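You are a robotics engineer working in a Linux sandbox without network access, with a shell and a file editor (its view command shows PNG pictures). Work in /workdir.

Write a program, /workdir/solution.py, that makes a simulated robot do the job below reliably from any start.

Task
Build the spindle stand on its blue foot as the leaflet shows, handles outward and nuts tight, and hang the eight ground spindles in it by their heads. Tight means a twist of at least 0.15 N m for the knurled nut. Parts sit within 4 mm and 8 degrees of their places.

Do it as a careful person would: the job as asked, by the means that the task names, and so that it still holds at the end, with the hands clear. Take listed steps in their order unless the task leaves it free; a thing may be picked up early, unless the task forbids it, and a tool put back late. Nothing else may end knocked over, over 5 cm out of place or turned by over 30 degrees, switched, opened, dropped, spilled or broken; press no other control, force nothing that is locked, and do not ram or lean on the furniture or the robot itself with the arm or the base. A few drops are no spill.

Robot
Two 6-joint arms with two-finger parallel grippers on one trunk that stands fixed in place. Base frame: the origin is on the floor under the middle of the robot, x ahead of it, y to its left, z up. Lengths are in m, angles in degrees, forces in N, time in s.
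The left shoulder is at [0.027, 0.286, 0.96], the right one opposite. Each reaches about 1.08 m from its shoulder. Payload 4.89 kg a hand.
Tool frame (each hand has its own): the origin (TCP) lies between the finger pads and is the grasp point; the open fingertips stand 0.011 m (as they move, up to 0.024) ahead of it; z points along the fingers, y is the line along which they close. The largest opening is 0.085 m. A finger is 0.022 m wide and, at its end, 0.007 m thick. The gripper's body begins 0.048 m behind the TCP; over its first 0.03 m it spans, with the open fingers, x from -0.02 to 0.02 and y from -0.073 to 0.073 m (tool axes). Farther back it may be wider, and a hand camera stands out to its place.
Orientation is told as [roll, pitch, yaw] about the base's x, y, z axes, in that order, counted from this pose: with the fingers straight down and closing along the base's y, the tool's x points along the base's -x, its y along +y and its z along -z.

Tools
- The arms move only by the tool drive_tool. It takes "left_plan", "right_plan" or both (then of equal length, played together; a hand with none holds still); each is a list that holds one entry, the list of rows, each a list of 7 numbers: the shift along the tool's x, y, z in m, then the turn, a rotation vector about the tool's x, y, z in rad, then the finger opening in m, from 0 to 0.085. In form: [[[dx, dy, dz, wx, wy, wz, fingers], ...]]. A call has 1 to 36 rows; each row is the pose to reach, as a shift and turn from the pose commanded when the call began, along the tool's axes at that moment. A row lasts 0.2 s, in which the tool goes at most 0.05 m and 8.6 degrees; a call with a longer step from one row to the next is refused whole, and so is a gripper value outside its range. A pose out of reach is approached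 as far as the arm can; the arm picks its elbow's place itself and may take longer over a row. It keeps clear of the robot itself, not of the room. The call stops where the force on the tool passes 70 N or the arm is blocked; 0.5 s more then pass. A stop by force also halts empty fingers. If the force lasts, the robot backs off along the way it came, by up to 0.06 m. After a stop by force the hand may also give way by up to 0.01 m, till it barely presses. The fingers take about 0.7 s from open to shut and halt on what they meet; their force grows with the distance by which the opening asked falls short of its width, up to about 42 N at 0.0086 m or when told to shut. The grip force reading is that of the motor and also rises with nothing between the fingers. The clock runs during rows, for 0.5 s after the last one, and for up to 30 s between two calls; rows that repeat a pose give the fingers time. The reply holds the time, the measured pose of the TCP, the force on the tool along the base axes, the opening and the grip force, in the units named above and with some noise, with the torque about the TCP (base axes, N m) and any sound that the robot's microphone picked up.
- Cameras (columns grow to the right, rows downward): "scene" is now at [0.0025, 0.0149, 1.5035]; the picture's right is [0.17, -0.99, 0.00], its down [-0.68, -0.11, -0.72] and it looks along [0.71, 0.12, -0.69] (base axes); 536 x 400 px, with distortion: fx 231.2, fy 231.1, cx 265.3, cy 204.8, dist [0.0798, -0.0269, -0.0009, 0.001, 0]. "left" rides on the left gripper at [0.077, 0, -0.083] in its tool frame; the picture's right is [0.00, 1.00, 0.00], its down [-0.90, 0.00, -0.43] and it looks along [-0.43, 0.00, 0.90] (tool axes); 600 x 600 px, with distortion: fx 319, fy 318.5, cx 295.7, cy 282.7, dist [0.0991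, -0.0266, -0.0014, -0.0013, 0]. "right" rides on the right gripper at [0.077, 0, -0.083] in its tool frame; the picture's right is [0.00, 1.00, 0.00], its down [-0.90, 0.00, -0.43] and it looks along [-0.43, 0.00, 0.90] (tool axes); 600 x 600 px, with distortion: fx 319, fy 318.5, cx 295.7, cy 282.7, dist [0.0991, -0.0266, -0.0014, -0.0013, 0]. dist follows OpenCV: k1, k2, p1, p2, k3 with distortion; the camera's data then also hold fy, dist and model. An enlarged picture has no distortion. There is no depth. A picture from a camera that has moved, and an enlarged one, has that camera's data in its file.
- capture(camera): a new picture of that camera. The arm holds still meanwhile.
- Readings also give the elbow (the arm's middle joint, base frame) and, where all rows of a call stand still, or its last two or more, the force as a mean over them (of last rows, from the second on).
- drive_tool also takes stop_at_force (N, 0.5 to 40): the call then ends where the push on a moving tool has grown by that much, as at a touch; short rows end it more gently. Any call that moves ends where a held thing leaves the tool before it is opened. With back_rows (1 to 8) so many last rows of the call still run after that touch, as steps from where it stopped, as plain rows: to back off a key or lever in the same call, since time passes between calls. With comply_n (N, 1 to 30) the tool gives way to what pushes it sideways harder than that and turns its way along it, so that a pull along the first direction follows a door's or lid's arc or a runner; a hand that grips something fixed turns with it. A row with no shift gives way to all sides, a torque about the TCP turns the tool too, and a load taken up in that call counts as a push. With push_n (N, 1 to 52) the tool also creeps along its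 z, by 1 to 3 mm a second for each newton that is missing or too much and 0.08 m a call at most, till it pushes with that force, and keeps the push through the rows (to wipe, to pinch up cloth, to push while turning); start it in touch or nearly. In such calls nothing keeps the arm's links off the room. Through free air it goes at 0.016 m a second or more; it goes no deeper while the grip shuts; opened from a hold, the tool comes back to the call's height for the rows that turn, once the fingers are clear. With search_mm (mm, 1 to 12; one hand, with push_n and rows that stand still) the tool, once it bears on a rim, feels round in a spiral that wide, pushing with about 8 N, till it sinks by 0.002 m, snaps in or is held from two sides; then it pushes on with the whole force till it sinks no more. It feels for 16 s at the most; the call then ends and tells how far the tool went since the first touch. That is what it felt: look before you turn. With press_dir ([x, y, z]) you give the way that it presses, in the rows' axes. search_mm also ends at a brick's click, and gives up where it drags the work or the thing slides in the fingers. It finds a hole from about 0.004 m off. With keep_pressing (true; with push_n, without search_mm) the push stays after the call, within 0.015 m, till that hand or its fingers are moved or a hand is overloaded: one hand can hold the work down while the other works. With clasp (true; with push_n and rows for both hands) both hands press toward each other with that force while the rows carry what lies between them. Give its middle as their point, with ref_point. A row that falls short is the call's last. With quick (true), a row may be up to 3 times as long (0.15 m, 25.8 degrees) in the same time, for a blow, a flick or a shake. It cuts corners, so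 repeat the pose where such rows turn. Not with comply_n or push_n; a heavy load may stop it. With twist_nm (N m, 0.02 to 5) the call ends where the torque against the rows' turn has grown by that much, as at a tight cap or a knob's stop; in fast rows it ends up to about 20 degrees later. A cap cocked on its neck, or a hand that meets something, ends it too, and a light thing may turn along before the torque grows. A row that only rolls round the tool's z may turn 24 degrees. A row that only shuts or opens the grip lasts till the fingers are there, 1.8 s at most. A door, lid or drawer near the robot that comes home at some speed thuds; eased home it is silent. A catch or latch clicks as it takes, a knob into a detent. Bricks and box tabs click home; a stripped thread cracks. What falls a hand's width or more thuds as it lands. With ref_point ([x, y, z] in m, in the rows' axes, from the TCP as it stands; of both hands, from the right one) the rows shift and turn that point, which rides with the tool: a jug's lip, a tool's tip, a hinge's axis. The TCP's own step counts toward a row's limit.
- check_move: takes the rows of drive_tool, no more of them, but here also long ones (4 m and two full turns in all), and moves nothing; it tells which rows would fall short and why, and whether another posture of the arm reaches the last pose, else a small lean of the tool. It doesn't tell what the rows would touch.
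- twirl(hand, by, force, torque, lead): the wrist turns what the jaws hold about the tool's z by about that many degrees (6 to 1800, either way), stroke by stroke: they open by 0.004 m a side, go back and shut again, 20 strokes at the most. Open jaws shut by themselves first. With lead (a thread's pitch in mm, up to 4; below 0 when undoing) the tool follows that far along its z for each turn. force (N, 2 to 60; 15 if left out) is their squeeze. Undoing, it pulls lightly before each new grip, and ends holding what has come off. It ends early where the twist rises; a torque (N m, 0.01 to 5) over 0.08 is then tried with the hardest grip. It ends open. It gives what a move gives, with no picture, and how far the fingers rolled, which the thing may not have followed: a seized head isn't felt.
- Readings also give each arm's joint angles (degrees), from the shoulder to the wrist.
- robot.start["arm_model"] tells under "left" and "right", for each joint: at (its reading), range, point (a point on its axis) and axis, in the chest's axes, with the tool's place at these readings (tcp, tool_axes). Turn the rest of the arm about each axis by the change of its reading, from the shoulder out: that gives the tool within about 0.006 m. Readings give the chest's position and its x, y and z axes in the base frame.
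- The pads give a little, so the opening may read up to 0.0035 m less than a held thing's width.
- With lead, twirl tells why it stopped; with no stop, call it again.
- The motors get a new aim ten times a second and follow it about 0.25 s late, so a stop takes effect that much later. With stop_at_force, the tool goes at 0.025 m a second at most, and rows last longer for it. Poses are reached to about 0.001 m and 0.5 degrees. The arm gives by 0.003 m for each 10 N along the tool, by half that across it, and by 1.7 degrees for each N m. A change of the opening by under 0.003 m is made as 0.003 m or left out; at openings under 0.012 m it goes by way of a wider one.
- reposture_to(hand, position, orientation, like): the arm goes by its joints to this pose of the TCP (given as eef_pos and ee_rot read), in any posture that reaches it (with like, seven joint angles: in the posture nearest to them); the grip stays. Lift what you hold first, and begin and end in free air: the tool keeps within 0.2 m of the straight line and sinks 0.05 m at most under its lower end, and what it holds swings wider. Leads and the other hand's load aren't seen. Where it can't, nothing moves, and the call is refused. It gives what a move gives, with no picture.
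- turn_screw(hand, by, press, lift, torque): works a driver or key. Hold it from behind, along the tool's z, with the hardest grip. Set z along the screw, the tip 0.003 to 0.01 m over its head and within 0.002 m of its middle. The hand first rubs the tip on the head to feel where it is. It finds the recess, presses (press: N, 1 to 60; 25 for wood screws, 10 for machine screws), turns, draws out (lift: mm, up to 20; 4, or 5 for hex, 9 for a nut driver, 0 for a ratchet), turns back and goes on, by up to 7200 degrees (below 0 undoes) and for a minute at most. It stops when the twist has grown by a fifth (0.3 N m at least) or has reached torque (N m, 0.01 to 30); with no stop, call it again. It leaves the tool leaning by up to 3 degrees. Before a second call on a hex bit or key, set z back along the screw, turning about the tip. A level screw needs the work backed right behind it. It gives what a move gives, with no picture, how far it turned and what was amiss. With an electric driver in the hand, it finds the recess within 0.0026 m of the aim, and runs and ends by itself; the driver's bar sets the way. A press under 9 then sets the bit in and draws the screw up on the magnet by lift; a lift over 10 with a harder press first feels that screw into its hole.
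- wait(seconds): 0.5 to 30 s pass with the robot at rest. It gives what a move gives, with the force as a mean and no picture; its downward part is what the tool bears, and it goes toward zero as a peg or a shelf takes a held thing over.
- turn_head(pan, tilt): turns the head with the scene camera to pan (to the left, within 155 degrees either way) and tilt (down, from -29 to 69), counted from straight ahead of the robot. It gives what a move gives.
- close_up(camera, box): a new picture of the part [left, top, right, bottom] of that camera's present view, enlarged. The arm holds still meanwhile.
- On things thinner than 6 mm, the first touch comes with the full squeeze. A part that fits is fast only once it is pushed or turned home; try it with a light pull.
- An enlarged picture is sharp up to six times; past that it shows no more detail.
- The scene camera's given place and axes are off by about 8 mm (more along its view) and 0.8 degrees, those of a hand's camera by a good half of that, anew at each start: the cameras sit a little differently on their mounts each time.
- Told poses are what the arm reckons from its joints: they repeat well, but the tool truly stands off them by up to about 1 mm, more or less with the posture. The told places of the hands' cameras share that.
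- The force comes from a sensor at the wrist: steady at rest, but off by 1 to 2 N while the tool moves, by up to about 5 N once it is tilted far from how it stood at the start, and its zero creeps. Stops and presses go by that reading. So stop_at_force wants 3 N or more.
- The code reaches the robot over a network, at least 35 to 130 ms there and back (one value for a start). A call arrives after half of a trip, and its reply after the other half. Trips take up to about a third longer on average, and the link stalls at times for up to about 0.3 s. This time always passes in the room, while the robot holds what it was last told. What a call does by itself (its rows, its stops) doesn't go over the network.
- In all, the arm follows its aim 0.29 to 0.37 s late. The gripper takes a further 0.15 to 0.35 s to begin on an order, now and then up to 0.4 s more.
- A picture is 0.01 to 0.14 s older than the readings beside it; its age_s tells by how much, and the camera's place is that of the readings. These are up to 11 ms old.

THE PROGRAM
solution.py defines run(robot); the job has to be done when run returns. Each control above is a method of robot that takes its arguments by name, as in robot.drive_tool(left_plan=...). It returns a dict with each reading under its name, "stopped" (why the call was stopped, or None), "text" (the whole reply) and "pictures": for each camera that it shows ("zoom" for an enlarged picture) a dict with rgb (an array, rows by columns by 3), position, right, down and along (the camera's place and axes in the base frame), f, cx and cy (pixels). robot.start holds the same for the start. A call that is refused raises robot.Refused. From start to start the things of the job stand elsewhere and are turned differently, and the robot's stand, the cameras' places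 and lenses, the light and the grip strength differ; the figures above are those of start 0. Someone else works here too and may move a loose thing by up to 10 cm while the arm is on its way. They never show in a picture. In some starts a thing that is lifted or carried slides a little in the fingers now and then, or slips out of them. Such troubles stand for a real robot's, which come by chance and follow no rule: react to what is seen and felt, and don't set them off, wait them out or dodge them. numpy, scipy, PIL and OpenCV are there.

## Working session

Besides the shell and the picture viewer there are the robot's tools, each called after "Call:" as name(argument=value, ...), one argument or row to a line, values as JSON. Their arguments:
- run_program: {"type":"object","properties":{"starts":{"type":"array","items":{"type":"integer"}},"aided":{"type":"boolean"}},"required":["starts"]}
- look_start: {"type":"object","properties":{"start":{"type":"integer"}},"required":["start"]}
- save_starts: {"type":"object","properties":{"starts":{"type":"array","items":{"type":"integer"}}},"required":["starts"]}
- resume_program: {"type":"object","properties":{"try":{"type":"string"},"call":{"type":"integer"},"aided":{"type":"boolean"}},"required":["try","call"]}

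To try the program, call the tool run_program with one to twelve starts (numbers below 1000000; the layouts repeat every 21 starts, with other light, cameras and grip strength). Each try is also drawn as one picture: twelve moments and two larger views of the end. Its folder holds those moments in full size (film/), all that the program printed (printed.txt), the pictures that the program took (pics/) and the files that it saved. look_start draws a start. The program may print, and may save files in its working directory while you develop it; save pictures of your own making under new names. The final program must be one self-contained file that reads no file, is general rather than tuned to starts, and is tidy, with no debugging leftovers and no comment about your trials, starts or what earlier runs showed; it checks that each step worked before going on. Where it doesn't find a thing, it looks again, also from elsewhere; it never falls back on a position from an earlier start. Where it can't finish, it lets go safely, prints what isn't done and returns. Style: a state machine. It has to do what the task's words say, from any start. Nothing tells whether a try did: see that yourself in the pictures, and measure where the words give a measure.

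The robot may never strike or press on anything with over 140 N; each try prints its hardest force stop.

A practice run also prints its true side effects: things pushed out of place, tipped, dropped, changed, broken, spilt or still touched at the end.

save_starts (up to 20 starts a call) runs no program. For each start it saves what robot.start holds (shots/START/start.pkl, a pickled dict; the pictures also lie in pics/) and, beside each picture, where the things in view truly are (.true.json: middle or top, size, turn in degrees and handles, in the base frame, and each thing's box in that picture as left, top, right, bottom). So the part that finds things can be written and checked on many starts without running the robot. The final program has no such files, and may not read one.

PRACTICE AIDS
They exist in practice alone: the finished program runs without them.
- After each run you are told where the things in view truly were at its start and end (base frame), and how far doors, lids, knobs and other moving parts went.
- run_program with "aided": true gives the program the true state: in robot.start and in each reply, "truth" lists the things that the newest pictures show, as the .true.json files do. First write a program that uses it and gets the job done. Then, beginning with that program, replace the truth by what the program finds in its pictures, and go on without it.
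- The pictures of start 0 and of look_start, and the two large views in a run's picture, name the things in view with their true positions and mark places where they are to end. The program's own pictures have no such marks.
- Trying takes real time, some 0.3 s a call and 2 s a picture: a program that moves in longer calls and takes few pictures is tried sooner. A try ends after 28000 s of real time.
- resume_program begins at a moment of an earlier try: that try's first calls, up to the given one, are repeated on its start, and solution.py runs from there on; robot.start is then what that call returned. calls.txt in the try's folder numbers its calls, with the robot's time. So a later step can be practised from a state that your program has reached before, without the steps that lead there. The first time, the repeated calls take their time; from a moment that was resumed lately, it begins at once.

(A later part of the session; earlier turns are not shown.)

```bash
cd /workdir && cat src/55_hands.py src/57_rods.py
```

```text
# ---------------------------------------------------------------- taking hold


def sight(view, shape, pose, kept, name, reach=0.005):
    """Measure a part again just before it is taken; it may have shifted, but not along `kept`."""
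    start = Pose(pose.p, rotation(swing(Z, kept)))
    inner = start.inverse() @ pose
    moved, share = follow([view], lambda eye: shape(inner.inverse()(eye)).placed(inner), start, reach, 0,
                          leeway(0.002, 0.002))
    note(name, "close", (moved.p - pose.p) * 1e3, share)
    if share < 0.5:
        raise Setback(f"the {name} is no longer where it was")
    return moved @ inner


def take(arm, grasp, approach, width, slack=0.002):
    """Close in along the fingers, feeling for obstacles, and grip a thing of a known width."""
    opening, ahead = arm.opening, grasp.R[:, 2]
    arm.settle(grasp.shifted(-approach * ahead), along=ahead)
    for _ in range(3):
        stopped = arm.shift(grasp.p - arm.pose.p, stop_at_force=6)
        if not stopped or norm(grasp.p - arm.pose.p) < slack:
            if abs(arm.grip(0) - width) < 0.003:
                arm.last_grasp = arm.pose
                return
            note("width", arm.width)
            arm.grip(opening)
            break
        note("met", (grasp.p - arm.pose.p) * 1e3, arm.force)
        arm.shift(-0.004 * ahead)
    arm.shift(-approach * ahead)
    arm.failed_grasps.append(grasp)
    raise Setback("the fingers could not take hold")


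def lift(arm, rise, name):
    """Raise the part that has just been taken, and check that it came along."""
    width = arm.width
    arm.shift(rise, step=0.01)
    check_hold(arm, width, name)


def set_down(bench, arm, place, over=0.035):
    """Bring the hand to a pose, or as near it from above as what it holds allows, and let go."""
    bench.go(arm, place.shifted(over * Z))
    arm.shift(-(over + 0.004) * Z, step=0.003, stop_at_force=5)
    note("set down", (arm.pose.p - place.p) * 1e3, arm.force)
    arm.grip(arm.width + 0.012)
    arm.shift(0.035 * unit(Z - arm.pose.R[:, 2]), step=0.01)


def among_nuts(bench, arm):
    return bench.all_things(arm) + [(nut, (0.011, 0.011, 0.011)) for nut in bench.loose_nuts]


def cramp(gap):
    return (np.maximum(0.004 - gap, 0) / 0.003) ** 2


def holds(arm, width):
    return arm.opening == 0 and abs(arm.width - width) < 0.003


def check_hold(arm, width, name):
    if not holds(arm, width):
        raise Setback(f"the {name} has left the hand")


# ---------------------------------------------------------------- legs and spindles that lie about


class Rod:
    """A kind of long steel part, made of pieces (length, width); its frame lies at its lower end, z along it."""

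    def __init__(self, name, pieces, width, spins):
        self.name, self.width, self.spins = name, width, spins
        self.length = sum(length for length, _ in pieces)
        marks, start = [], 0.0
        for length, breadth in pieces:
            for z, side in product(np.arange(start + 0.003, start + length - 0.002, 0.005), (-1, 1)):
                marks += [(z, side * (breadth / 2 - 0.002), 1), (z, side * (breadth / 2 + 0.002), -1)]
            start += length
        for inside, side in product((0.002, 0.004), (-0.001, 0.001)):
            marks += [(z, side, weight) for z, weight in ((inside, 1), (-inside, -1), (start - inside, 1), (start + inside, -1))]
        self.marks = np.array(marks)

    def middle(self, pose):
        return pose(self.length / 2 * Z)

    def outline(self, pose):
        return pose(box_corners(0.008, 0.008, -0.002, self.length + 0.002))


LEG = Rod("leg", [(LEG_BAR, 0.014), (LEG_LENGTH - LEG_BAR, 0.005)], LEG_SIDE, range(0, 360, 90))
SPINDLE = Rod("spindle", [(SHANK, SHANK_WIDTH), (SPINDLE_LENGTH - SHANK, HEAD_WIDTH)], SHANK_WIDTH, range(0, 360, 15))
ROD_CLEARANCE = 0.009


def steel_map(view, known):
    """The picture as a map of how much each point looks like steel, without the known parts."""
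    view = copy(view)
    red, blue, _ = tints(view.smooth(0.8))
    steel = np.clip((blue + 0.19) / 0.06, 0, 1) * (blue < 0.25) * (np.abs(red) < 0.17)
    steel = cv2.morphologyEx(steel, cv2.MORPH_OPEN, np.ones((3, 3))) - cv2.morphologyEx(steel, cv2.MORPH_OPEN, np.ones((41, 41)))
    view.image = cv2.GaussianBlur(steel, (0, 0), 0.8)
    view.clear = view.clear.copy()
    for corners in known:
        view.hide(corners)
    return view


def silhouette(maps, marks, starts, ends):
    """How well rods that run from these starts toward these ends fit the steel in the best three maps, up to 1."""
    along, scores = unit(ends - starts)[:, None], []
    for view in maps:
        across = unit(np.cross(along, starts[:, None] - view.pose.p))
        pixels = view.project(starts[:, None] + along * marks[:, :1] + across * marks[:, 1:2])
        scores.append(np.where(view.shows(pixels), sample(view.image, pixels), 0.3) @ marks[:, 2])
    return 2 * np.sort(scores, axis=0)[-3:].mean(0) / len(marks)


def rod_along(maps, rod, view, streak, top):
    """The two ends of the rod that one map shows as a streak and that fits all maps best; and its score."""
    heights = top + np.arange(0.003, 0.165, 0.004)[:, None]
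    rays = streak([[-0.04, 0, 0], [0.04, 0, 0]]) - view.pose.p
    first, second = (view.pose.p + ray * (heights - view.pose.p[2]) / ray[2] for ray in rays)
    a, b = np.repeat(first, len(second), 0), np.tile(second, (len(first), 1))
    middles, along = (a + b) / 2, unit(b - a)
    plain = rod.marks[(rod.marks[:, 0] > 0.01) & (rod.marks[:, 0] < 0.07)]
    line = silhouette(maps, plain, middles - 0.04 * along, middles).argmax()
    middles = middles[line] + np.arange(-0.07, 0.07, 0.003)[:, None] * along[line]
    fits, chance = [], np.random.default_rng(0)
    for way in (along[line], -along[line]):
        trials = middles[:, None] + np.outer([-0.5, 0.5], way) * rod.length
        for spread in (0.004, 0.003, 0.003, 0.002, 0.0015, 0.001, 0.0007, 0.0005):
            scores = silhouette(maps, rod.marks, trials[:, 0], trials[:, 1])
            ends = trials[np.argsort(-scores)[:6]].mean(0)
            trials = ends + spread * chance.normal(size=(200, 2, 3))
        fits.append((ends, scores.max()))
    return max(fits, key=lambda fit: fit[1])


def rods_in(maps, rod, centre, half, top):
    """The poses of the rods that the maps show round a place, each with its score; the best first."""
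    fits, found = [], []
    for view, height in product(maps, (0.018, 0.11)):
        plan = Plan(at_height(centre, top + height), half, 0.002)
        steel, seen = plan.colours(view)
        votes = (2 * steel - 1) * seen
        for _ in range(2):
            streak, score = plan.match(votes, [(0.0, 0.0, 0.04, rod.width / 2)], range(0, 180, 4), 0.006)
            votes[(np.abs(streak.inverse()(plan.points))[..., :2] < [0.1, rod.width]).all(-1)] = 0
            if score > 0.25:
                fits.append(rod_along(maps, rod, view, streak, top))
    for (start, end), score in sorted(fits, key=lambda fit: -fit[1]):
        along, middle = unit(end - start), (start + end) / 2
        aside = unit(np.cross(Z if abs(along[2]) < 0.8 else X, along))
        if norm(level(middle - centre)) < 1.2 * half and all(norm(middle - rod.middle(pose)) > 0.04 for pose, _ in found):
            found.append((Pose(start, np.column_stack([np.cross(aside, along), aside, along])), score))
    note(rod.name + "s", [(rod.middle(pose), pose.R[:, 2], round(score, 2)) for pose, score in found[:3]])
    return found


def steel_maps(bench, arm, target, distance):
    """Maps of the steel round a place, from all sides, without the parts that are where they belong."""
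    legs = bench.standing_legs + [bench.stand @ leg_place(k) for k in bench.legs_in]
    spindles = [bench.rack @ SPINDLE_SLOTS[k] for k in bench.racked_spindles]
    spindles += [bench.stand @ spindle_place(k) for k in bench.spindles_in]
    leaflet = (bench.rack @ Pose([0.34, -0.04, 0]))(box_corners(0.08, 0.26, -0.01, 0.12))
    known = [*map(LEG.outline, legs), *map(SPINDLE.outline, spindles), leaflet]
    return [steel_map(view, known) for view in bench.views(bench.call_up(arm), target, distance, FROM_ALL_ROUND)]


def find_rod(bench, rod):
    """Search the bench for a leg or a spindle that lies about, and measure it from near by; or None."""
    places = [(bench.left, bench.stand([0, 0.04, -FOOT_HEIGHT])), (bench.right, bench.rack([0.04, 0.04, 0]))]
    places = places[::1 if rod is LEG else -1]
    places += [(bench.left, bench.stand([-0.26, 0.04, -FOOT_HEIGHT])), (bench.right, bench.rack([0.04, -0.2, 0]))]
    for arm, target in places:
        for rough, score in rods_in(steel_maps(bench, arm, target, 0.33), rod, target, 0.24, arm.top)[:2]:
            if score > 0.3:
                near = rod.middle(rough)
                eye = bench.left if bench.rack.inverse()(near)[1] > 0.22 else bench.right
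                for pose, score in rods_in(steel_maps(bench, eye, near, 0.22), rod, near, 0.07, eye.top)[:1]:
                    if score > 0.42:
                        return pose.shifted((bench.top - eye.top) * Z)
    return None


def rod_hold(station, lean, bite, roll, width):
    """The hand's pose on an upright rod: leaning from straight down, its fingertips `bite` past the axis."""
    axes = tool_axes(0, lean, roll)
    return Pose(station * Z + (bite - fingertip_lead(width)) * axes[:, 2], axes)


def rod_grasps(bench, arm, rod, pose, ways):
    """The grasps on a loose rod for which there is room, the plainest first, each with its hold and width."""
    grasps, pose = [], pose.shifted((arm.top - bench.top) * Z)
    for (station, lean, bite, roll), spin in product(ways, rod.spins):
        width = HEAD_WIDTH if rod is SPINDLE and station > SHANK else rod.width
        hold = rod_hold(station, lean, bite, roll, width)
        grasp = pose @ Pose(np.zeros(3), about(Z, spin)) @ hold
        if grasp.R[2, 2] < -0.3 and not arm.failed_at(grasp):
            grasps.append((grasp, hold, width, 12 * abs(station - 0.07) - 60 * bite + 2 * grasp.R[2, 2] + abs(grasp.R[2, 1])))
    things, roomy = among_nuts(bench, arm), []
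    for grasp, hold, width, cost in grasps:
        gap = room([grasp, grasp.shifted(-0.02 * grasp.R[:, 2])], width + ROD_CLEARANCE, things).min()
        if gap > 0.0003:
            roomy.append((cost + 0.3 * cramp(gap), grasp, hold, width))
    for _, grasp, hold, width in sorted(roomy, key=lambda choice: choice[0]):
        if bench.allows(arm, grasp, grasp.shifted(-0.035 * grasp.R[:, 2]), grasp.shifted(0.07 * Z)):
            yield grasp, hold, width


def resting_pose(bench, arm, rod, held):
    """The hand's pose for laying a rod down, a leg in the foot's tray and a spindle in a free slot; or None."""
    if rod is LEG:
        middles = [bench.stand @ Pose(-0.024 * Z, about(Z, turn)) for turn in (0, 180)]
        beds = [middle @ Pose(-0.075 * X, about(Y, 90)) for middle in middles]
    else:
        beds = [bench.rack @ slot for k, slot in reversed(list(enumerate(SPINDLE_SLOTS))) if k not in bench.racked_spindles]
        beds += [bed @ Pose(rod.length * Z, about(X, 180)) for bed in beds]
    hold = held.inverse()
    hold = Pose(np.zeros(3), about(Z, -heading(hold.R[:, 2] - 0.1 * hold.R[:, 0]))) @ hold
    for raised, bed, over in product((0, 15, 30, 45), beds, (0.002, 0.012)):
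        place = (bed @ Pose(np.zeros(3), about(Y, -raised)) @ hold).shifted(over * Z)
        if room([place], 0.024, bench.all_things(arm))[0] > 0.0003 and bench.allows(arm, place, place.shifted(0.05 * Z)):
            return place.shifted(-over * Z)
    return None


def take_rod(bench, arm, rod, grasp, hold, width):
    """Take a loose rod, down to what it lies on; returns its pose in the hand."""
    bench.go(bench.call_up(arm), grasp.shifted(-0.035 * grasp.R[:, 2]), width + ROD_CLEARANCE)
    take(arm, grasp.shifted(0.002 * grasp.R[:, 2]), 0.035, width, slack=0.005)
    held = Pose((arm.pose.inverse()(grasp.p) @ Z) * Z) @ hold.inverse()
    arm.load = held(rod_points(rod.length))
    lift(arm, 0.05 * Z, rod.name)
    return held


def lay_rod(bench, arm, rod, held):
    place = resting_pose(bench, arm, rod, held)
    if place is None:
        raise Setback(f"there is no place to lay the {rod.name} down")
    set_down(bench, arm, place)


def move_rod(bench, rod, pose):
    """Take a loose rod in any way, and lay it where it can be taken in the right way."""
    stations = (0.07, 0.05, 0.09, 0.03, 0.012, 0.11 if rod is LEG else 0.126)
    ways = list(product(stations, range(60, 121, 10), (0.0, 0.003, 0.008), (0, 180)))
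    for arm in sorted((bench.left, bench.right), key=lambda arm: norm(rod.middle(pose) - arm.base)):
        for grasp, hold, width in islice(rod_grasps(bench, arm, rod, pose, ways), 30):
            place = resting_pose(bench, arm, rod, hold.inverse())
            if place is not None and abs((place @ hold.inverse()).R[2, 2]) < 0.3:
                note("move rod", arm.side, hold.p, grasp.R[:, 2], place.p, place.R[:, 2])
                return lay_rod(bench, arm, rod, take_rod(bench, arm, rod, grasp, hold, width))
    raise Setback(f"there is no way to take hold of the {rod.name}")
```

```bash
cd /workdir && cat src/40_parts.py src/50_bench.py
```

```text
# ---------------------------------------------------------------- the parts

# The stand's frame lies level with the tops of the foot's sockets, x along the foot.
FOOT_HEIGHT, BOARD_HEIGHT, SOCKET_DEPTH = 0.034, 0.010, 0.030
FOOT_RELIEF = [(0.0, 0.0, 0.125, 0.08, 0.004), *((x, 0.0, 0.002, 0.08, 0.014) for x in (-0.123, 0.123)),
               *((0.0, y, 0.125, 0.002, 0.014) for y in (-0.078, 0.078))]
CORNERS = np.array([[x, y, 0] for y in (0.05, -0.05) for x in (-0.095, 0.095)])
HOLES = np.array([[x, y, 0] for y in (0.022, -0.022) for x in (-0.054, -0.018, 0.018, 0.054)])
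LEG_SIDE, LEG_BAR, LEG_LENGTH = 0.012, 0.130, 0.160
PLATE_THICKNESS, BAR_WIDTH, BAR_HEIGHT = 0.006, 0.018, 0.010
PLATE_TOP = LEG_BAR - SOCKET_DEPTH + PLATE_THICKNESS
HANDLE_TOP, HANDLE_ENDS = PLATE_TOP + BAR_HEIGHT, (1, -1)
STUD_TIP = LEG_LENGTH - SOCKET_DEPTH
SHANK, SPINDLE_LENGTH, SHANK_WIDTH, HEAD_WIDTH = 0.112, 0.140, 0.008, 0.012

# The rack's frame lies on its board, in the middle of the row of legs, x toward the spindles.
RACK_BOARD = [(0.05, 0.0, 0.155, 0.135)]
BLOCK_HEIGHT = 0.022
RACK_RELIEF = [(0.0, 0.0, 0.015, 0.116, BLOCK_HEIGHT), *((x, 0.0, 0.0045, 0.128, 0.0235) for x in (0.07, 0.154)),
               *((-0.07, y, 0.003, 0.003, 0.012) for y in (0.09, 0.03, -0.03, -0.09))]
LEG_SLOTS = [Pose([0, y, 0]) for y in (0.09, 0.03, -0.03, -0.09)]
SPINDLE_SLOTS = [Pose([0.05, y, 0.022], about(Y, 90)) for y in np.arange(-3.5, 4) * 0.032]

# The frame of the plate's board lies on the bench, under the middle of the two rails.
RAIL_HEIGHT = 0.032
RAILS_RELIEF = [(0.0, -0.075, 0.135, 0.155, BOARD_HEIGHT), *((0.0, y, 0.055, 0.005, RAIL_HEIGHT) for y in (-0.036, 0.036))]

FOOT_BOXES = [(0.0, 0.0, 0.125, 0.08)]
PLATE_BOXES = [(0.0, 0.0, 0.108, 0.064)]
HANDLE_BOXES = [(0.0, 0.0, 0.009, 0.062), (0.0335, 0.0, 0.004, 0.03),
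                (0.02, 0.03, 0.012, 0.004), (0.02, -0.03, 0.012, 0.004)]


def socket_shape(eye, centre=np.zeros(3), count=8):
    return joined([rectangle(centre, 0.0062, 0.0062, count, 1), rectangle(centre, 0.012, 0.012, count)])


def leg_place(corner):
    return Pose(CORNERS[corner] - SOCKET_DEPTH * Z)


def spindle_place(hole):
    return Pose(HOLES[hole] + (PLATE_TOP - SHANK) * Z)


def foot_with(legs):
    """A shape of the foot's sockets, with legs in some of them."""
    def shape(eye):
        return joined([*(socket_shape(eye, corner, 5) for k, corner in enumerate(CORNERS) if k not in legs),
                       *(rectangle(CORNERS[k], 0.012, 0.012, 5) for k in legs),
                       *(leg_shape(leg_place(k).inverse()(eye)).placed(leg_place(k)) for k in legs)])
    return shape


def foot_outline(eye):
    return joined([foot_with([])(eye), rectangle(-0.02 * Z, 0.125, 0.08, 12)])


def leg_shape(eye):
    """A leg's upper part; its frame lies at its lower end, z toward the stud."""
    return joined([bar_outline(eye, 0.0058, 0.035, LEG_BAR, 16), rectangle(LEG_BAR * Z, 0.0058, 0.0058, 3),
                   rod_outline(eye, 0.003, LEG_BAR + 0.004, LEG_LENGTH - 0.004, 5)])


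def spindle_shape(eye):
    """A spindle's frame lies at its tip, z toward the head."""
    return joined([rod_outline(eye, 0.004, 0.003, SHANK - 0.003, 16),
                   rod_outline(eye, 0.006, SHANK + 0.002, SPINDLE_LENGTH - 0.002, 6),
                   end_outline(eye, 0.003, 0.0, -1), end_outline(eye, 0.0055, SPINDLE_LENGTH, 1)])


def end_outline(eye, radius, z, side):
    """The arc that bounds a cylinder's upper (side 1) or lower (side -1) end, as seen from `eye`."""
    facing = (eye[2] - z) * side > 0
    middle = heading(eye) + (180 if facing else 0)
    angles = np.radians(middle + np.linspace(-50, 50, 5))
    out = np.c_[np.cos(angles), np.sin(angles), np.zeros(5)]
    sight = unit(z * Z - eye)
    return Edges(z * Z + radius * out, np.cross(Z, out), unit(side * Z - side * sight[2] * sight))


def rack_shape(eye):
    parts = [(leg_shape, slot) for slot in LEG_SLOTS] + [(spindle_shape, slot) for slot in SPINDLE_SLOTS]
    return joined([shape(slot.inverse()(eye)).placed(slot) for shape, slot in parts])


def block_shape(eye):
    """The rack's block, once the legs are out of it."""
    return joined([rectangle(BLOCK_HEIGHT * Z, 0.0145, 0.1147, 8),
                   *(rectangle(slot(BLOCK_HEIGHT * Z), 0.0065, 0.0065, 4, 1) for slot in LEG_SLOTS)])


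def hole_shape(eye):
    return circle(np.zeros(3), 0.0045, 24)


def slab_side(eye, middle, run, out, depth):
    """The outline of one side of a slab: its lower edge if that side shows from the eye, else its upper one."""
    middle = middle - (depth - 0.0003 if (eye - middle) @ out > 0 else 0.0003) * Z
    return segment(middle - run, middle + run, out, 12)


def plate_with(handles, spindles):
    """A shape of the plate with some handles and spindles; its frame lies in the middle of its upper face."""
    def shape(eye):
        parts = [slab_side(eye, 0.064 * out, 0.08 * X, out, PLATE_THICKNESS) for out in (Y, -Y)]
        parts += [slab_side(eye, 0.086 * end * X + BAR_HEIGHT * Z, 0.035 * Y, -end * X, BAR_HEIGHT) if end in handles
                  else slab_side(eye, 0.108 * end * X, 0.05 * Y, end * X, PLATE_THICKNESS) for end in HANDLE_ENDS]
        parts += [circle(hole + (SPINDLE_LENGTH - SHANK) * Z, 0.0015, 6, 1) if k in spindles else circle(hole, 0.0045, 12)
                  for k, hole in enumerate(HOLES)]
        return joined(parts)
    return shape


def plate_shape(eye):
    return joined([*(circle(hole, 0.0045, 12) for hole in HOLES), *(circle(corner, 0.00375, 10) for corner in CORNERS),
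                   rectangle(np.zeros(3), 0.108, 0.064, 10)])


def handle_shape(eye):
    """A handle's frame lies in the middle of its bar's upper face, x toward the loop."""
    loop = Pose([0.0335, 0, -0.005], about(X, 90))
    return joined([circle(0.05 * Y, 0.0038, 16), circle(-0.05 * Y, 0.0038, 16),
                   segment([-0.009, -0.062, 0], [-0.009, 0.062, 0], -X, 14),
                   segment([0.009, -0.062, 0], [0.009, 0.062, 0], X, 14),
                   *(segment([-0.009, y, 0], [0.009, y, 0], y * Y, 4) for y in (-0.062, 0.062)),
                   rod_outline(loop.inverse()(eye), 0.004, -0.02, 0.02, 6).placed(loop)])


def rod_points(length):
    return np.linspace(0, length, 9)[:, None] * Z


def box_corners(half_x, half_y, low, high):
    return np.array(list(product((-half_x, half_x), (-half_y, half_y), (low, high))))


def find_flat(views, test, boxes, centre, half, cell, yaws, rim):
    """The best place for a flat thing of one colour, and a score up to 1."""
    plan = Plan(centre, half, cell)
    return plan.match(plan.votes(views, test), boxes, yaws, rim)


def follow(views, shape, pose, reach, turn, spread):
    """Look for a shape near a pose; returns its fitted pose and how well the pictures bear it out."""
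    if reach > 0.003:
        pose = scan(views, shape, pose, reach, turn)
    pose = refine(views, shape, pose, spread)
    return pose, agreement(views, shape, pose)


def calibrate(views, poses, shape):
    """A camera's mount, from views of one thing that was fitted in each alone; and the misfit left."""
    traces, models = [], []
    for view, pose in zip(views, poses):
        models.append(seen_from(view, shape, pose))
        traces.append(Trace(view, models[-1].placed(pose), 0.0008, 1))
    start = Pose(poses[0].p, about(Z, poses[0].yaw))

    def misses(x):
        for view in views:
            view.correct(x[:6])
        return np.concatenate([trace.misses(displaced(start, x[6:])(model.points))
                               for trace, model in zip(traces, models)])

    spread = np.r_[leeway(0.006, 0.006, 0.008, 0.7, 0.7, 0.7), leeway(0.02, 0.02, 0.02, 0.1, 0.1, 3)]
    x = robust_solve(misses, robust_solve(misses, np.zeros(12), spread), spread)
    left = np.abs(misses(x))
    return x[:6], displaced(start, x[6:]), float(np.percentile(left[np.isfinite(left)], 80))


# ---------------------------------------------------------------- the workplace

TRAVEL, LOW_TRAVEL, LOADED_SHIFT = 0.25, 0.055, 0.026
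FROM_THE_FRONT = ((0, 0, 1.0), (25, 30, 1.15), (25, -30, 1.15))
FROM_ALL_ROUND = ((20, 80, 1.0), (-20, 0, 1.0), (20, 0, 1.0), (20, -80, 1.0))
TABLE_TINTS = (0.02, -0.2)
PARKED = {"left": Pose([0.52, 0.48, 1.1], tool_axes()), "right": Pose([0.48, -0.42, 1.08], tool_axes())}


def distances(points, boxes):
    """How far each point is from the nearest of some boxes, each a pose and half sizes."""
    least = np.full(np.shape(points)[:-1], np.inf)
    for box, half in boxes:
        outside = np.maximum(np.abs(box.inverse()(points)) - half, 0)
        least = np.minimum(least, np.sqrt((outside * outside).sum(-1)))
    return least


def room(poses, width, boxes):
    """For each pose of a hand, its least distance from the boxes."""
    centres, radii = hand_balls(width)
    return (distances(np.array([pose(centres) for pose in poses]), boxes) - radii).min(1)


class Bench:
    """What is known of the workplace, and ways to look at it and to move about in it."""

    def __init__(self, robot):
        self.link = Link(robot)
        self.left, self.right = Arm(self.link, "left"), Arm(self.link, "right")
        self.stand = self.rack = self.rails = None
        self.standing_legs, self.loose_nuts = [], []
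        self.racked_spindles = list(range(len(SPINDLE_SLOTS)))
        self.legs_in, self.handles_on, self.nuts_on, self.nuts_tight, self.spindles_in = [], [], [], [], []
        self.plate_on = False

    @property
    def top(self):
        return self.left.top

    # -- room

    def tall_things(self):
        leg = (0.007, 0.007, LEG_LENGTH / 2)
        boxes = [(pose @ Pose(Z * LEG_LENGTH / 2), leg) for pose in self.standing_legs]
        if self.rack is not None:
            boxes.append((self.rack @ Pose([0.29, 0.0, 0.1]), (0.05, 0.18, 0.12)))
        if self.stand is not None:
            parts = [(corner - 0.015 * Z, (0.012, 0.012, 0.015)) for corner in CORNERS]
            parts += [(CORNERS[k] + 0.05 * Z, leg) for k in self.legs_in]
            parts += [(0.103 * Z, (0.108, 0.064, 0.003))] * self.plate_on
            parts += [([x * end, 0, 0.111], half) for end in self.handles_on
                      for x, half in ((0.095, (0.009, 0.062, 0.005)), (0.12, (0.013, 0.034, 0.005)))]
            parts += [(CORNERS[k] + 0.124 * Z, (0.011, 0.011, 0.008)) for k in self.nuts_on]
            parts += [(HOLES[k] + 0.064 * Z, (0.006, 0.006, SPINDLE_LENGTH / 2)) for k in self.spindles_in]
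            boxes += [(self.stand @ Pose(middle), half) for middle, half in parts]
        return boxes

    def all_things(self, arm):
        """The tall things and the low ones, at the heights at which this arm sees them."""
        def relief(pose, base, blocks):
            frame = Pose(at_height(pose.p, arm.top + base), pose.R)
            return [(frame @ Pose([x, y, 0]), (a, b, height)) for x, y, a, b, height in blocks]

        front = 0.42 if self.rack is None else self.rack.p[0] - 0.2
        boxes = self.tall_things() + [(Pose([front + 0.5, 0, arm.top - 0.1]), (0.5, 2.0, 0.1))]
        if self.stand is not None:
            boxes += relief(self.stand, 0, FOOT_RELIEF)
        if self.rails is not None:
            boxes += relief(self.rails, 0, RAILS_RELIEF)
        if self.rack is not None:
            boxes += relief(self.rack, 0, [(*RACK_BOARD[0], BOARD_HEIGHT)]) + relief(self.rack, BOARD_HEIGHT, RACK_RELIEF)
            rack = Pose(at_height(self.rack.p, arm.top + BOARD_HEIGHT), self.rack.R)
            boxes += [(rack @ SPINDLE_SLOTS[k] @ Pose(Z * SPINDLE_LENGTH / 2), (0.005, 0.005, SPINDLE_LENGTH / 2))
                      for k in self.racked_spindles]
            neighbour = Pose([front + 0.36, rack.p[1] - 0.68, arm.top - 0.1])
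            boxes.append((neighbour, (0.5, 0.5, 0.1)))
        return boxes

    def other(self, arm):
        return self.right if arm is self.left else self.left

    def allows(self, arm, *poses):
        """Whether the arm reaches these poses with its links clear of everything."""
        for pose in poses:
            q = arm.posture(pose)
            if q is None or distances(arm.links(q), self.all_things(arm)).min() < LINK_RADIUS + 0.01:
                return False
        return True

    def gaps(self, arm, postures):
        """For each posture, how far the arm and its load are from all things and from the other arm."""
        centres, radii = arm.balls(postures)
        (others,), their_radii = self.other(arm).balls([self.other(arm).joints])
        apart = [(cdist(own, others) - their_radii).min(1) for own in centres]
        over_plate = [(self.stand @ Pose(0.117 * Z), (0.108, 0.064, 0.018))] if self.plate_on else []
        return (np.minimum(distances(centres, self.all_things(arm) + over_plate), apart) - radii).min(1)

    def climb(self, arm, q, height):
        """Postures from q up to a height, drawing back where the reach or the room needs it."""
        way, gap = [q], self.gaps(arm, [q])[0]
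        while len(way) < 30:
            pose = arm.forward(way[-1])[0]
            if pose.p[2] >= height:
                break
            back, out = unit(level(arm.base - pose.p)), -pose.R[:, 2]
            compass = [about(Z, angle) @ back for angle in (0, 45, -45, 90, -90, 135, -135, 180)]
            for direction in (Z, Z + 0.5 * back, Z + out, out, *(rise * Z + aside for rise in (1, 0.3) for aside in compass)):
                q = arm.solve(pose.shifted(0.02 * unit(direction)), way[-1])
                if q is not None and arm.strain(q) <= arm.strain(way[-1]):
                    wider = self.gaps(arm, [q])[0]
                    if wider >= min(gap, 0.02) - 0.002:
                        way, gap = way + [q], wider
                        break
            else:
                break
        return way

    def route(self, arm, start, end):
        """Three runs of postures from one posture to another: up, across by the joints, and down."""
        for height in self.top + TRAVEL + np.arange(0, 0.21, 0.05):
            up, down = self.climb(arm, start, height), self.climb(arm, end, height)[::-1]
            count = int(np.degrees(np.abs(down[0] - up[-1]) * [2, 2, 2, 1, 1, 0.7]).max()) + 2
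            across = np.linspace(up[-1], down[0], count)
            gaps = self.gaps(arm, [*across[::3], across[-1]])
            if gaps.min() >= max(min(0.03, gaps[0] - 0.003, gaps[-1] - 0.003), 0.012):
                return up, across, down
        raise Setback(f"there is no free way for the {arm.side} arm")

    def low_route(self, arm, start, end):
        """Three runs of postures for a load: up, straight across no higher than is needed, and down; or None."""
        first, last = arm.forward(start)[0], arm.forward(end)[0]
        count = int(max(norm(level(last.p - first.p)) / 0.012, np.degrees(np.abs(end - start)).max() / 2.5)) + 2
        run, guides = 0.012 * np.arange(count), np.linspace(start, end, count)
        line = [Pose(level(p), arm.forward(q)[0].R) for p, q in zip(np.linspace(first.p, last.p, count), guides)]
        at_start, at_end = np.minimum(self.gaps(arm, [start, end]) - 0.002, 0.02)
        needs = np.minimum(np.minimum(at_start + 0.25 * run, 0.018 + 0.25 * run[::-1]), 0.025)

        def posture(k, z, need):
            q = arm.solve(line[k].shifted(z * Z), guides[k])
            easy = q is not None and arm.strain(q) <= max(arm.strain(start), 0.03)
            return q if easy and self.gaps(arm, [q])[0] >= need else None

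        outline = np.vstack([hand_balls(arm.width)[0], arm.load])
        heights = np.max([first.p[2] - run, last.p[2] - run[::-1],
                          [self.top + LOW_TRAVEL - pose(outline)[:, 2].min() for pose in line]], axis=0)
        for k in [*range(count), *reversed(range(count)), *range(count)]:
            z = next((z for z in heights[k] + np.arange(0, 0.25, 0.008) if posture(k, z, needs[k]) is not None), None)
            if z is None:
                return None
            heights = np.maximum(heights, z - np.abs(run - run[k]))
        runs = [[posture(0, z, at_start) for z in np.arange(first.p[2], heights[0] + 0.004, 0.008)],
                [posture(k, z, need) for k, (z, need) in enumerate(zip(heights, needs))],
                [posture(-1, z, at_end) for z in np.arange(last.p[2], heights[-1] + 0.004, 0.008)[::-1]]]
        return None if any(q is None for run in runs for q in run) else runs

    def go(self, arm, goal, opening=None):
        """Travel to a pose through free air; slowly and low over the bench with a part in the hand."""
        if opening is not None:
            arm.opening = opening
        loaded = arm.opening == 0
        step = LOADED_SHIFT if loaded else ROW_SHIFT
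        if norm(level(goal.p - arm.pose.p)) < 0.03 and turn_between(goal, arm.pose) < 10:
            return arm.move(goal, step)
        start, end = arm.solve(arm.pose, arm.joints), arm.posture(goal)
        start = arm.joints if start is None else start
        if end is None:
            raise Setback(f"the {arm.side} arm cannot reach its goal")
        rows = []
        for run in (loaded and self.low_route(arm, start, end)) or self.route(arm, start, end):
            if len(run) > 1:
                rows += rows[-1:] + thinned([arm.forward(q)[0] for q in run], step)
        arm.fly(rows[:-1] + [goal])

    def park(self, arm):
        if norm(arm.pose.p - PARKED[arm.side].p) > 0.02:
            self.go(arm, PARKED[arm.side])

    def call_up(self, arm):
        """Make way for one arm by parking the other."""
        self.park(self.other(arm))
        return arm

    def clear(self, arm, keep_hold=False):
        """Let go, unless told to keep hold, and rise straight up out of the work."""
        if arm.opening == 0 and not keep_hold:
            arm.grip(min(arm.width + 0.012, FULL_OPEN))
        if arm.pose.R[2, 2] > -0.6 and not keep_hold:
            arm.shift(-0.04 * arm.pose.R[:, 2], stop_at_force=15)
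        way = self.climb(arm, arm.joints, self.top + TRAVEL)
        if len(way) > 1:
            told = arm.forward(way[0])[0].inverse() @ arm.pose
            arm.play([arm.forward(q)[0] @ told for q in way[1:]], stop_at_force=20)

    def stand_aside(self, arm):
        """Take a part in the left hand up and out of the other hand's view of the stand."""
        here = arm.pose
        self.go(arm, Pose([min(here.p[0], 0.64), self.stand.p[1] + 0.28, self.top + TRAVEL + 0.06], here.R))

    def put_down(self, arm):
        """Lower what the hand still holds onto the bench beside the stand, and let go."""
        if arm.opening == 0 and arm.width > 0.003:
            self.clear(arm, keep_hold=True)
            spot = self.stand.p + [0.02, 0.27, 0] if arm is self.left else self.rack([0, -0.22, 0])
            self.go(arm, Pose(at_height(spot, self.top + TRAVEL), arm.pose.R))
            arm.shift(-TRAVEL * Z, stop_at_force=6)
            arm.grip(arm.width + 0.015)

    def vantage(self, arm, target, distance, lean=0, turn=0, roll=0):
        """A free pose within reach from which the arm's camera sees the target, or None."""
        for farther, more in product((1.0, 1.2, 1.45), range(0, 61, 10)):
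            axes = tool_axes(arm.bearing(target) + turn, min(lean + more, 60), roll)
            pose = viewpoint(target, distance * farther, axes)
            if room([pose], FULL_OPEN, self.all_things(arm))[0] > 0.025 and self.allows(arm, pose):
                return pose
        return None

    def visit(self, arm, target, distance, opening=FULL_OPEN, **how):
        """Take the arm's camera to where it sees a place."""
        pose = self.vantage(arm, target, distance, **how)
        if pose is None:
            raise Setback(f"the {arm.side} camera cannot get a view of the place")
        self.go(arm, pose, 0 if arm.opening == 0 else opening)

    def view(self, arm, target, distance, **how):
        self.visit(arm, target, distance, **how)
        return arm.look()

    def views(self, arm, target, distance, sides=FROM_THE_FRONT):
        """Pictures of a place from one side after another, for as long as they are asked for."""
        for lean, turn, farther in sides:
            if self.vantage(arm, target, distance * farther, lean, turn) is not None:
                yield self.view(arm, target, distance * farther, lean=lean, turn=turn)

    def without_stand(self, view):
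        """The picture, with the stand's upper part left out."""
        view.hide(self.stand(box_corners(0.142, 0.072, PLATE_TOP - 0.012, STUD_TIP + 0.008)))
        return view

    # -- the stand

    def foot_in(self, view, near, half):
        """The foot's pose as one picture shows it, or None."""
        centre = at_height(near, self.top + 0.012)
        pose, score = find_flat([view], is_blue, FOOT_BOXES, centre, half, 0.004, np.arange(-180, 0, 3), 0.02)
        if score < 0.4:
            return None
        yaw = pose.yaw if self.stand is None else self.stand.yaw + wrap(pose.yaw - self.stand.yaw, 180)
        pose = scan([view], foot_outline, Pose(at_height(pose.p, self.top + FOOT_HEIGHT), about(Z, yaw)), 0.012, 3, 0.018)
        pose, share = follow([view], foot_with(self.legs_in), pose, 0, 0, leeway(0.004, 0.004, 0.006, 1, 1, 2))
        note("foot", pose.p, pose.yaw, score, share)
        return pose if share > 0.45 else None

    def balance(self, arm, view, foot):
        """Take a camera's colour cast from the bare table round the foot."""
        plan = Plan(at_height(foot.p, self.top), 0.2, 0.004)
        colours, seen = plan.colours(view)
        beyond = (np.abs(foot.inverse()(plan.points))[..., :2] - [0.125, 0.08]).max(-1)
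        red, blue, _ = tints(colours[seen & (beyond > 0.012) & (beyond < 0.035)])
        if len(red) > 100:
            cast = np.clip([np.median(red), np.median(blue)] - np.array(TABLE_TINTS), -0.3, 0.3)
            change = np.exp([-cast[0], 0, -cast[1]], dtype=np.float32)
            arm.gains, view.image = arm.gains * change, view.image * change

    def find_foot(self):
        """Look for the foot all over the bench."""
        for place in ([0.76, 0.17], [0.72, 0.4], [0.72, -0.05]):
            target = np.array([*place, self.top])
            for view in self.views(self.left, target, 0.42):
                foot = self.foot_in(view, target, 0.45)
                if foot is not None:
                    self.stand = Pose(at_height(foot.p, self.top + FOOT_HEIGHT), about(Z, foot.yaw))
                    self.balance(self.left, view, foot)
                    return
        raise Setback("the foot was not found")

    def calibrate(self, arm):
        """Find how the arm's camera truly sits on it, from views of the foot; returns the foot's pose."""
        arm.mount, views, poses = np.zeros(6), [], []
        for lean, turn, roll in ((0, 0, 90), (0, 0, 0), (0, 0, -90), (35, -25, -30), (45, 0, 0), (35, 25, 30)):
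            if self.vantage(arm, self.stand.p, 0.25, lean, turn, roll) is None:
                continue
            view = self.view(arm, self.stand.p, 0.25, lean=lean, turn=turn, roll=roll)
            foot = self.foot_in(view, self.stand.p, 0.3)
            if foot is not None:
                views.append(view)
                poses.append(foot)
        if len(views) < 4:
            raise Setback("too few pictures showed the foot")
        mount, foot, misfit = calibrate(views, poses, foot_with([]))
        note("calibrated", arm.side, len(views), mount[:3] * 1e3, np.degrees(mount[3:]), foot.p, foot.yaw, misfit)
        if misfit > 0.0009:
            raise Setback("the foot did not stay in one place")
        self.balance(arm, views[1], foot)
        arm.mount, arm.top = mount, foot.p[2] - FOOT_HEIGHT
        return Pose(foot.p, about(Z, foot.yaw))

    def follow_plate(self, view, reach=0.006):
        """Measure the stand again by the plate that lies on it."""
        guess = self.stand @ Pose(PLATE_TOP * Z)
        plate, share = follow([view], plate_with(self.handles_on, self.spindles_in), guess, reach, 1, leeway(0.002, 0.002, yaw=0.4))
        note("stand by plate", (plate.p - guess.p) * 1e3, plate.yaw - guess.yaw, share)
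        if share < 0.4:
            raise Setback("the stand is no longer where it was")
        self.stand = plate @ Pose(-PLATE_TOP * Z)

    # -- the rack

    def find_rack(self):
        """Look for the board that holds the legs and the spindles; a finer measurement stays if it agrees."""
        target = at_height(self.stand.p - [0.02, 0.3, 0] if self.rack is None else self.rack.p, self.top + BOARD_HEIGHT)
        for view in self.views(self.right, target, 0.4):
            if self.rack is None:
                self.balance(self.right, view, self.stand)
            rack, score = find_flat([view], is_wood, RACK_BOARD, target, 0.36, 0.004, np.arange(-30, 31, 2), 0.02)
            note("rack", rack.p, rack.yaw, score)
            if score > 0.45:
                if self.rack is None or norm(rack.p - self.rack.p) > 0.012 or turn_between(rack, self.rack) > 4:
                    self.rack = rack
                return
        raise Setback("the rack was not found")

    def follow_rack(self, view):
        """Measure the rack again with the right camera; returns whether the picture bore it out."""
        guess = Pose(at_height(self.rack.p, self.right.top + BOARD_HEIGHT), self.rack.R)
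        rack, share = follow([view], block_shape, guess, 0.012, 2, leeway(0.002, 0.002, yaw=1))
        note("rack by block", (rack.p - guess.p) * 1e3, rack.yaw - guess.yaw, share)
        if share > 0.5:
            self.rack = rack
        return share > 0.5
```

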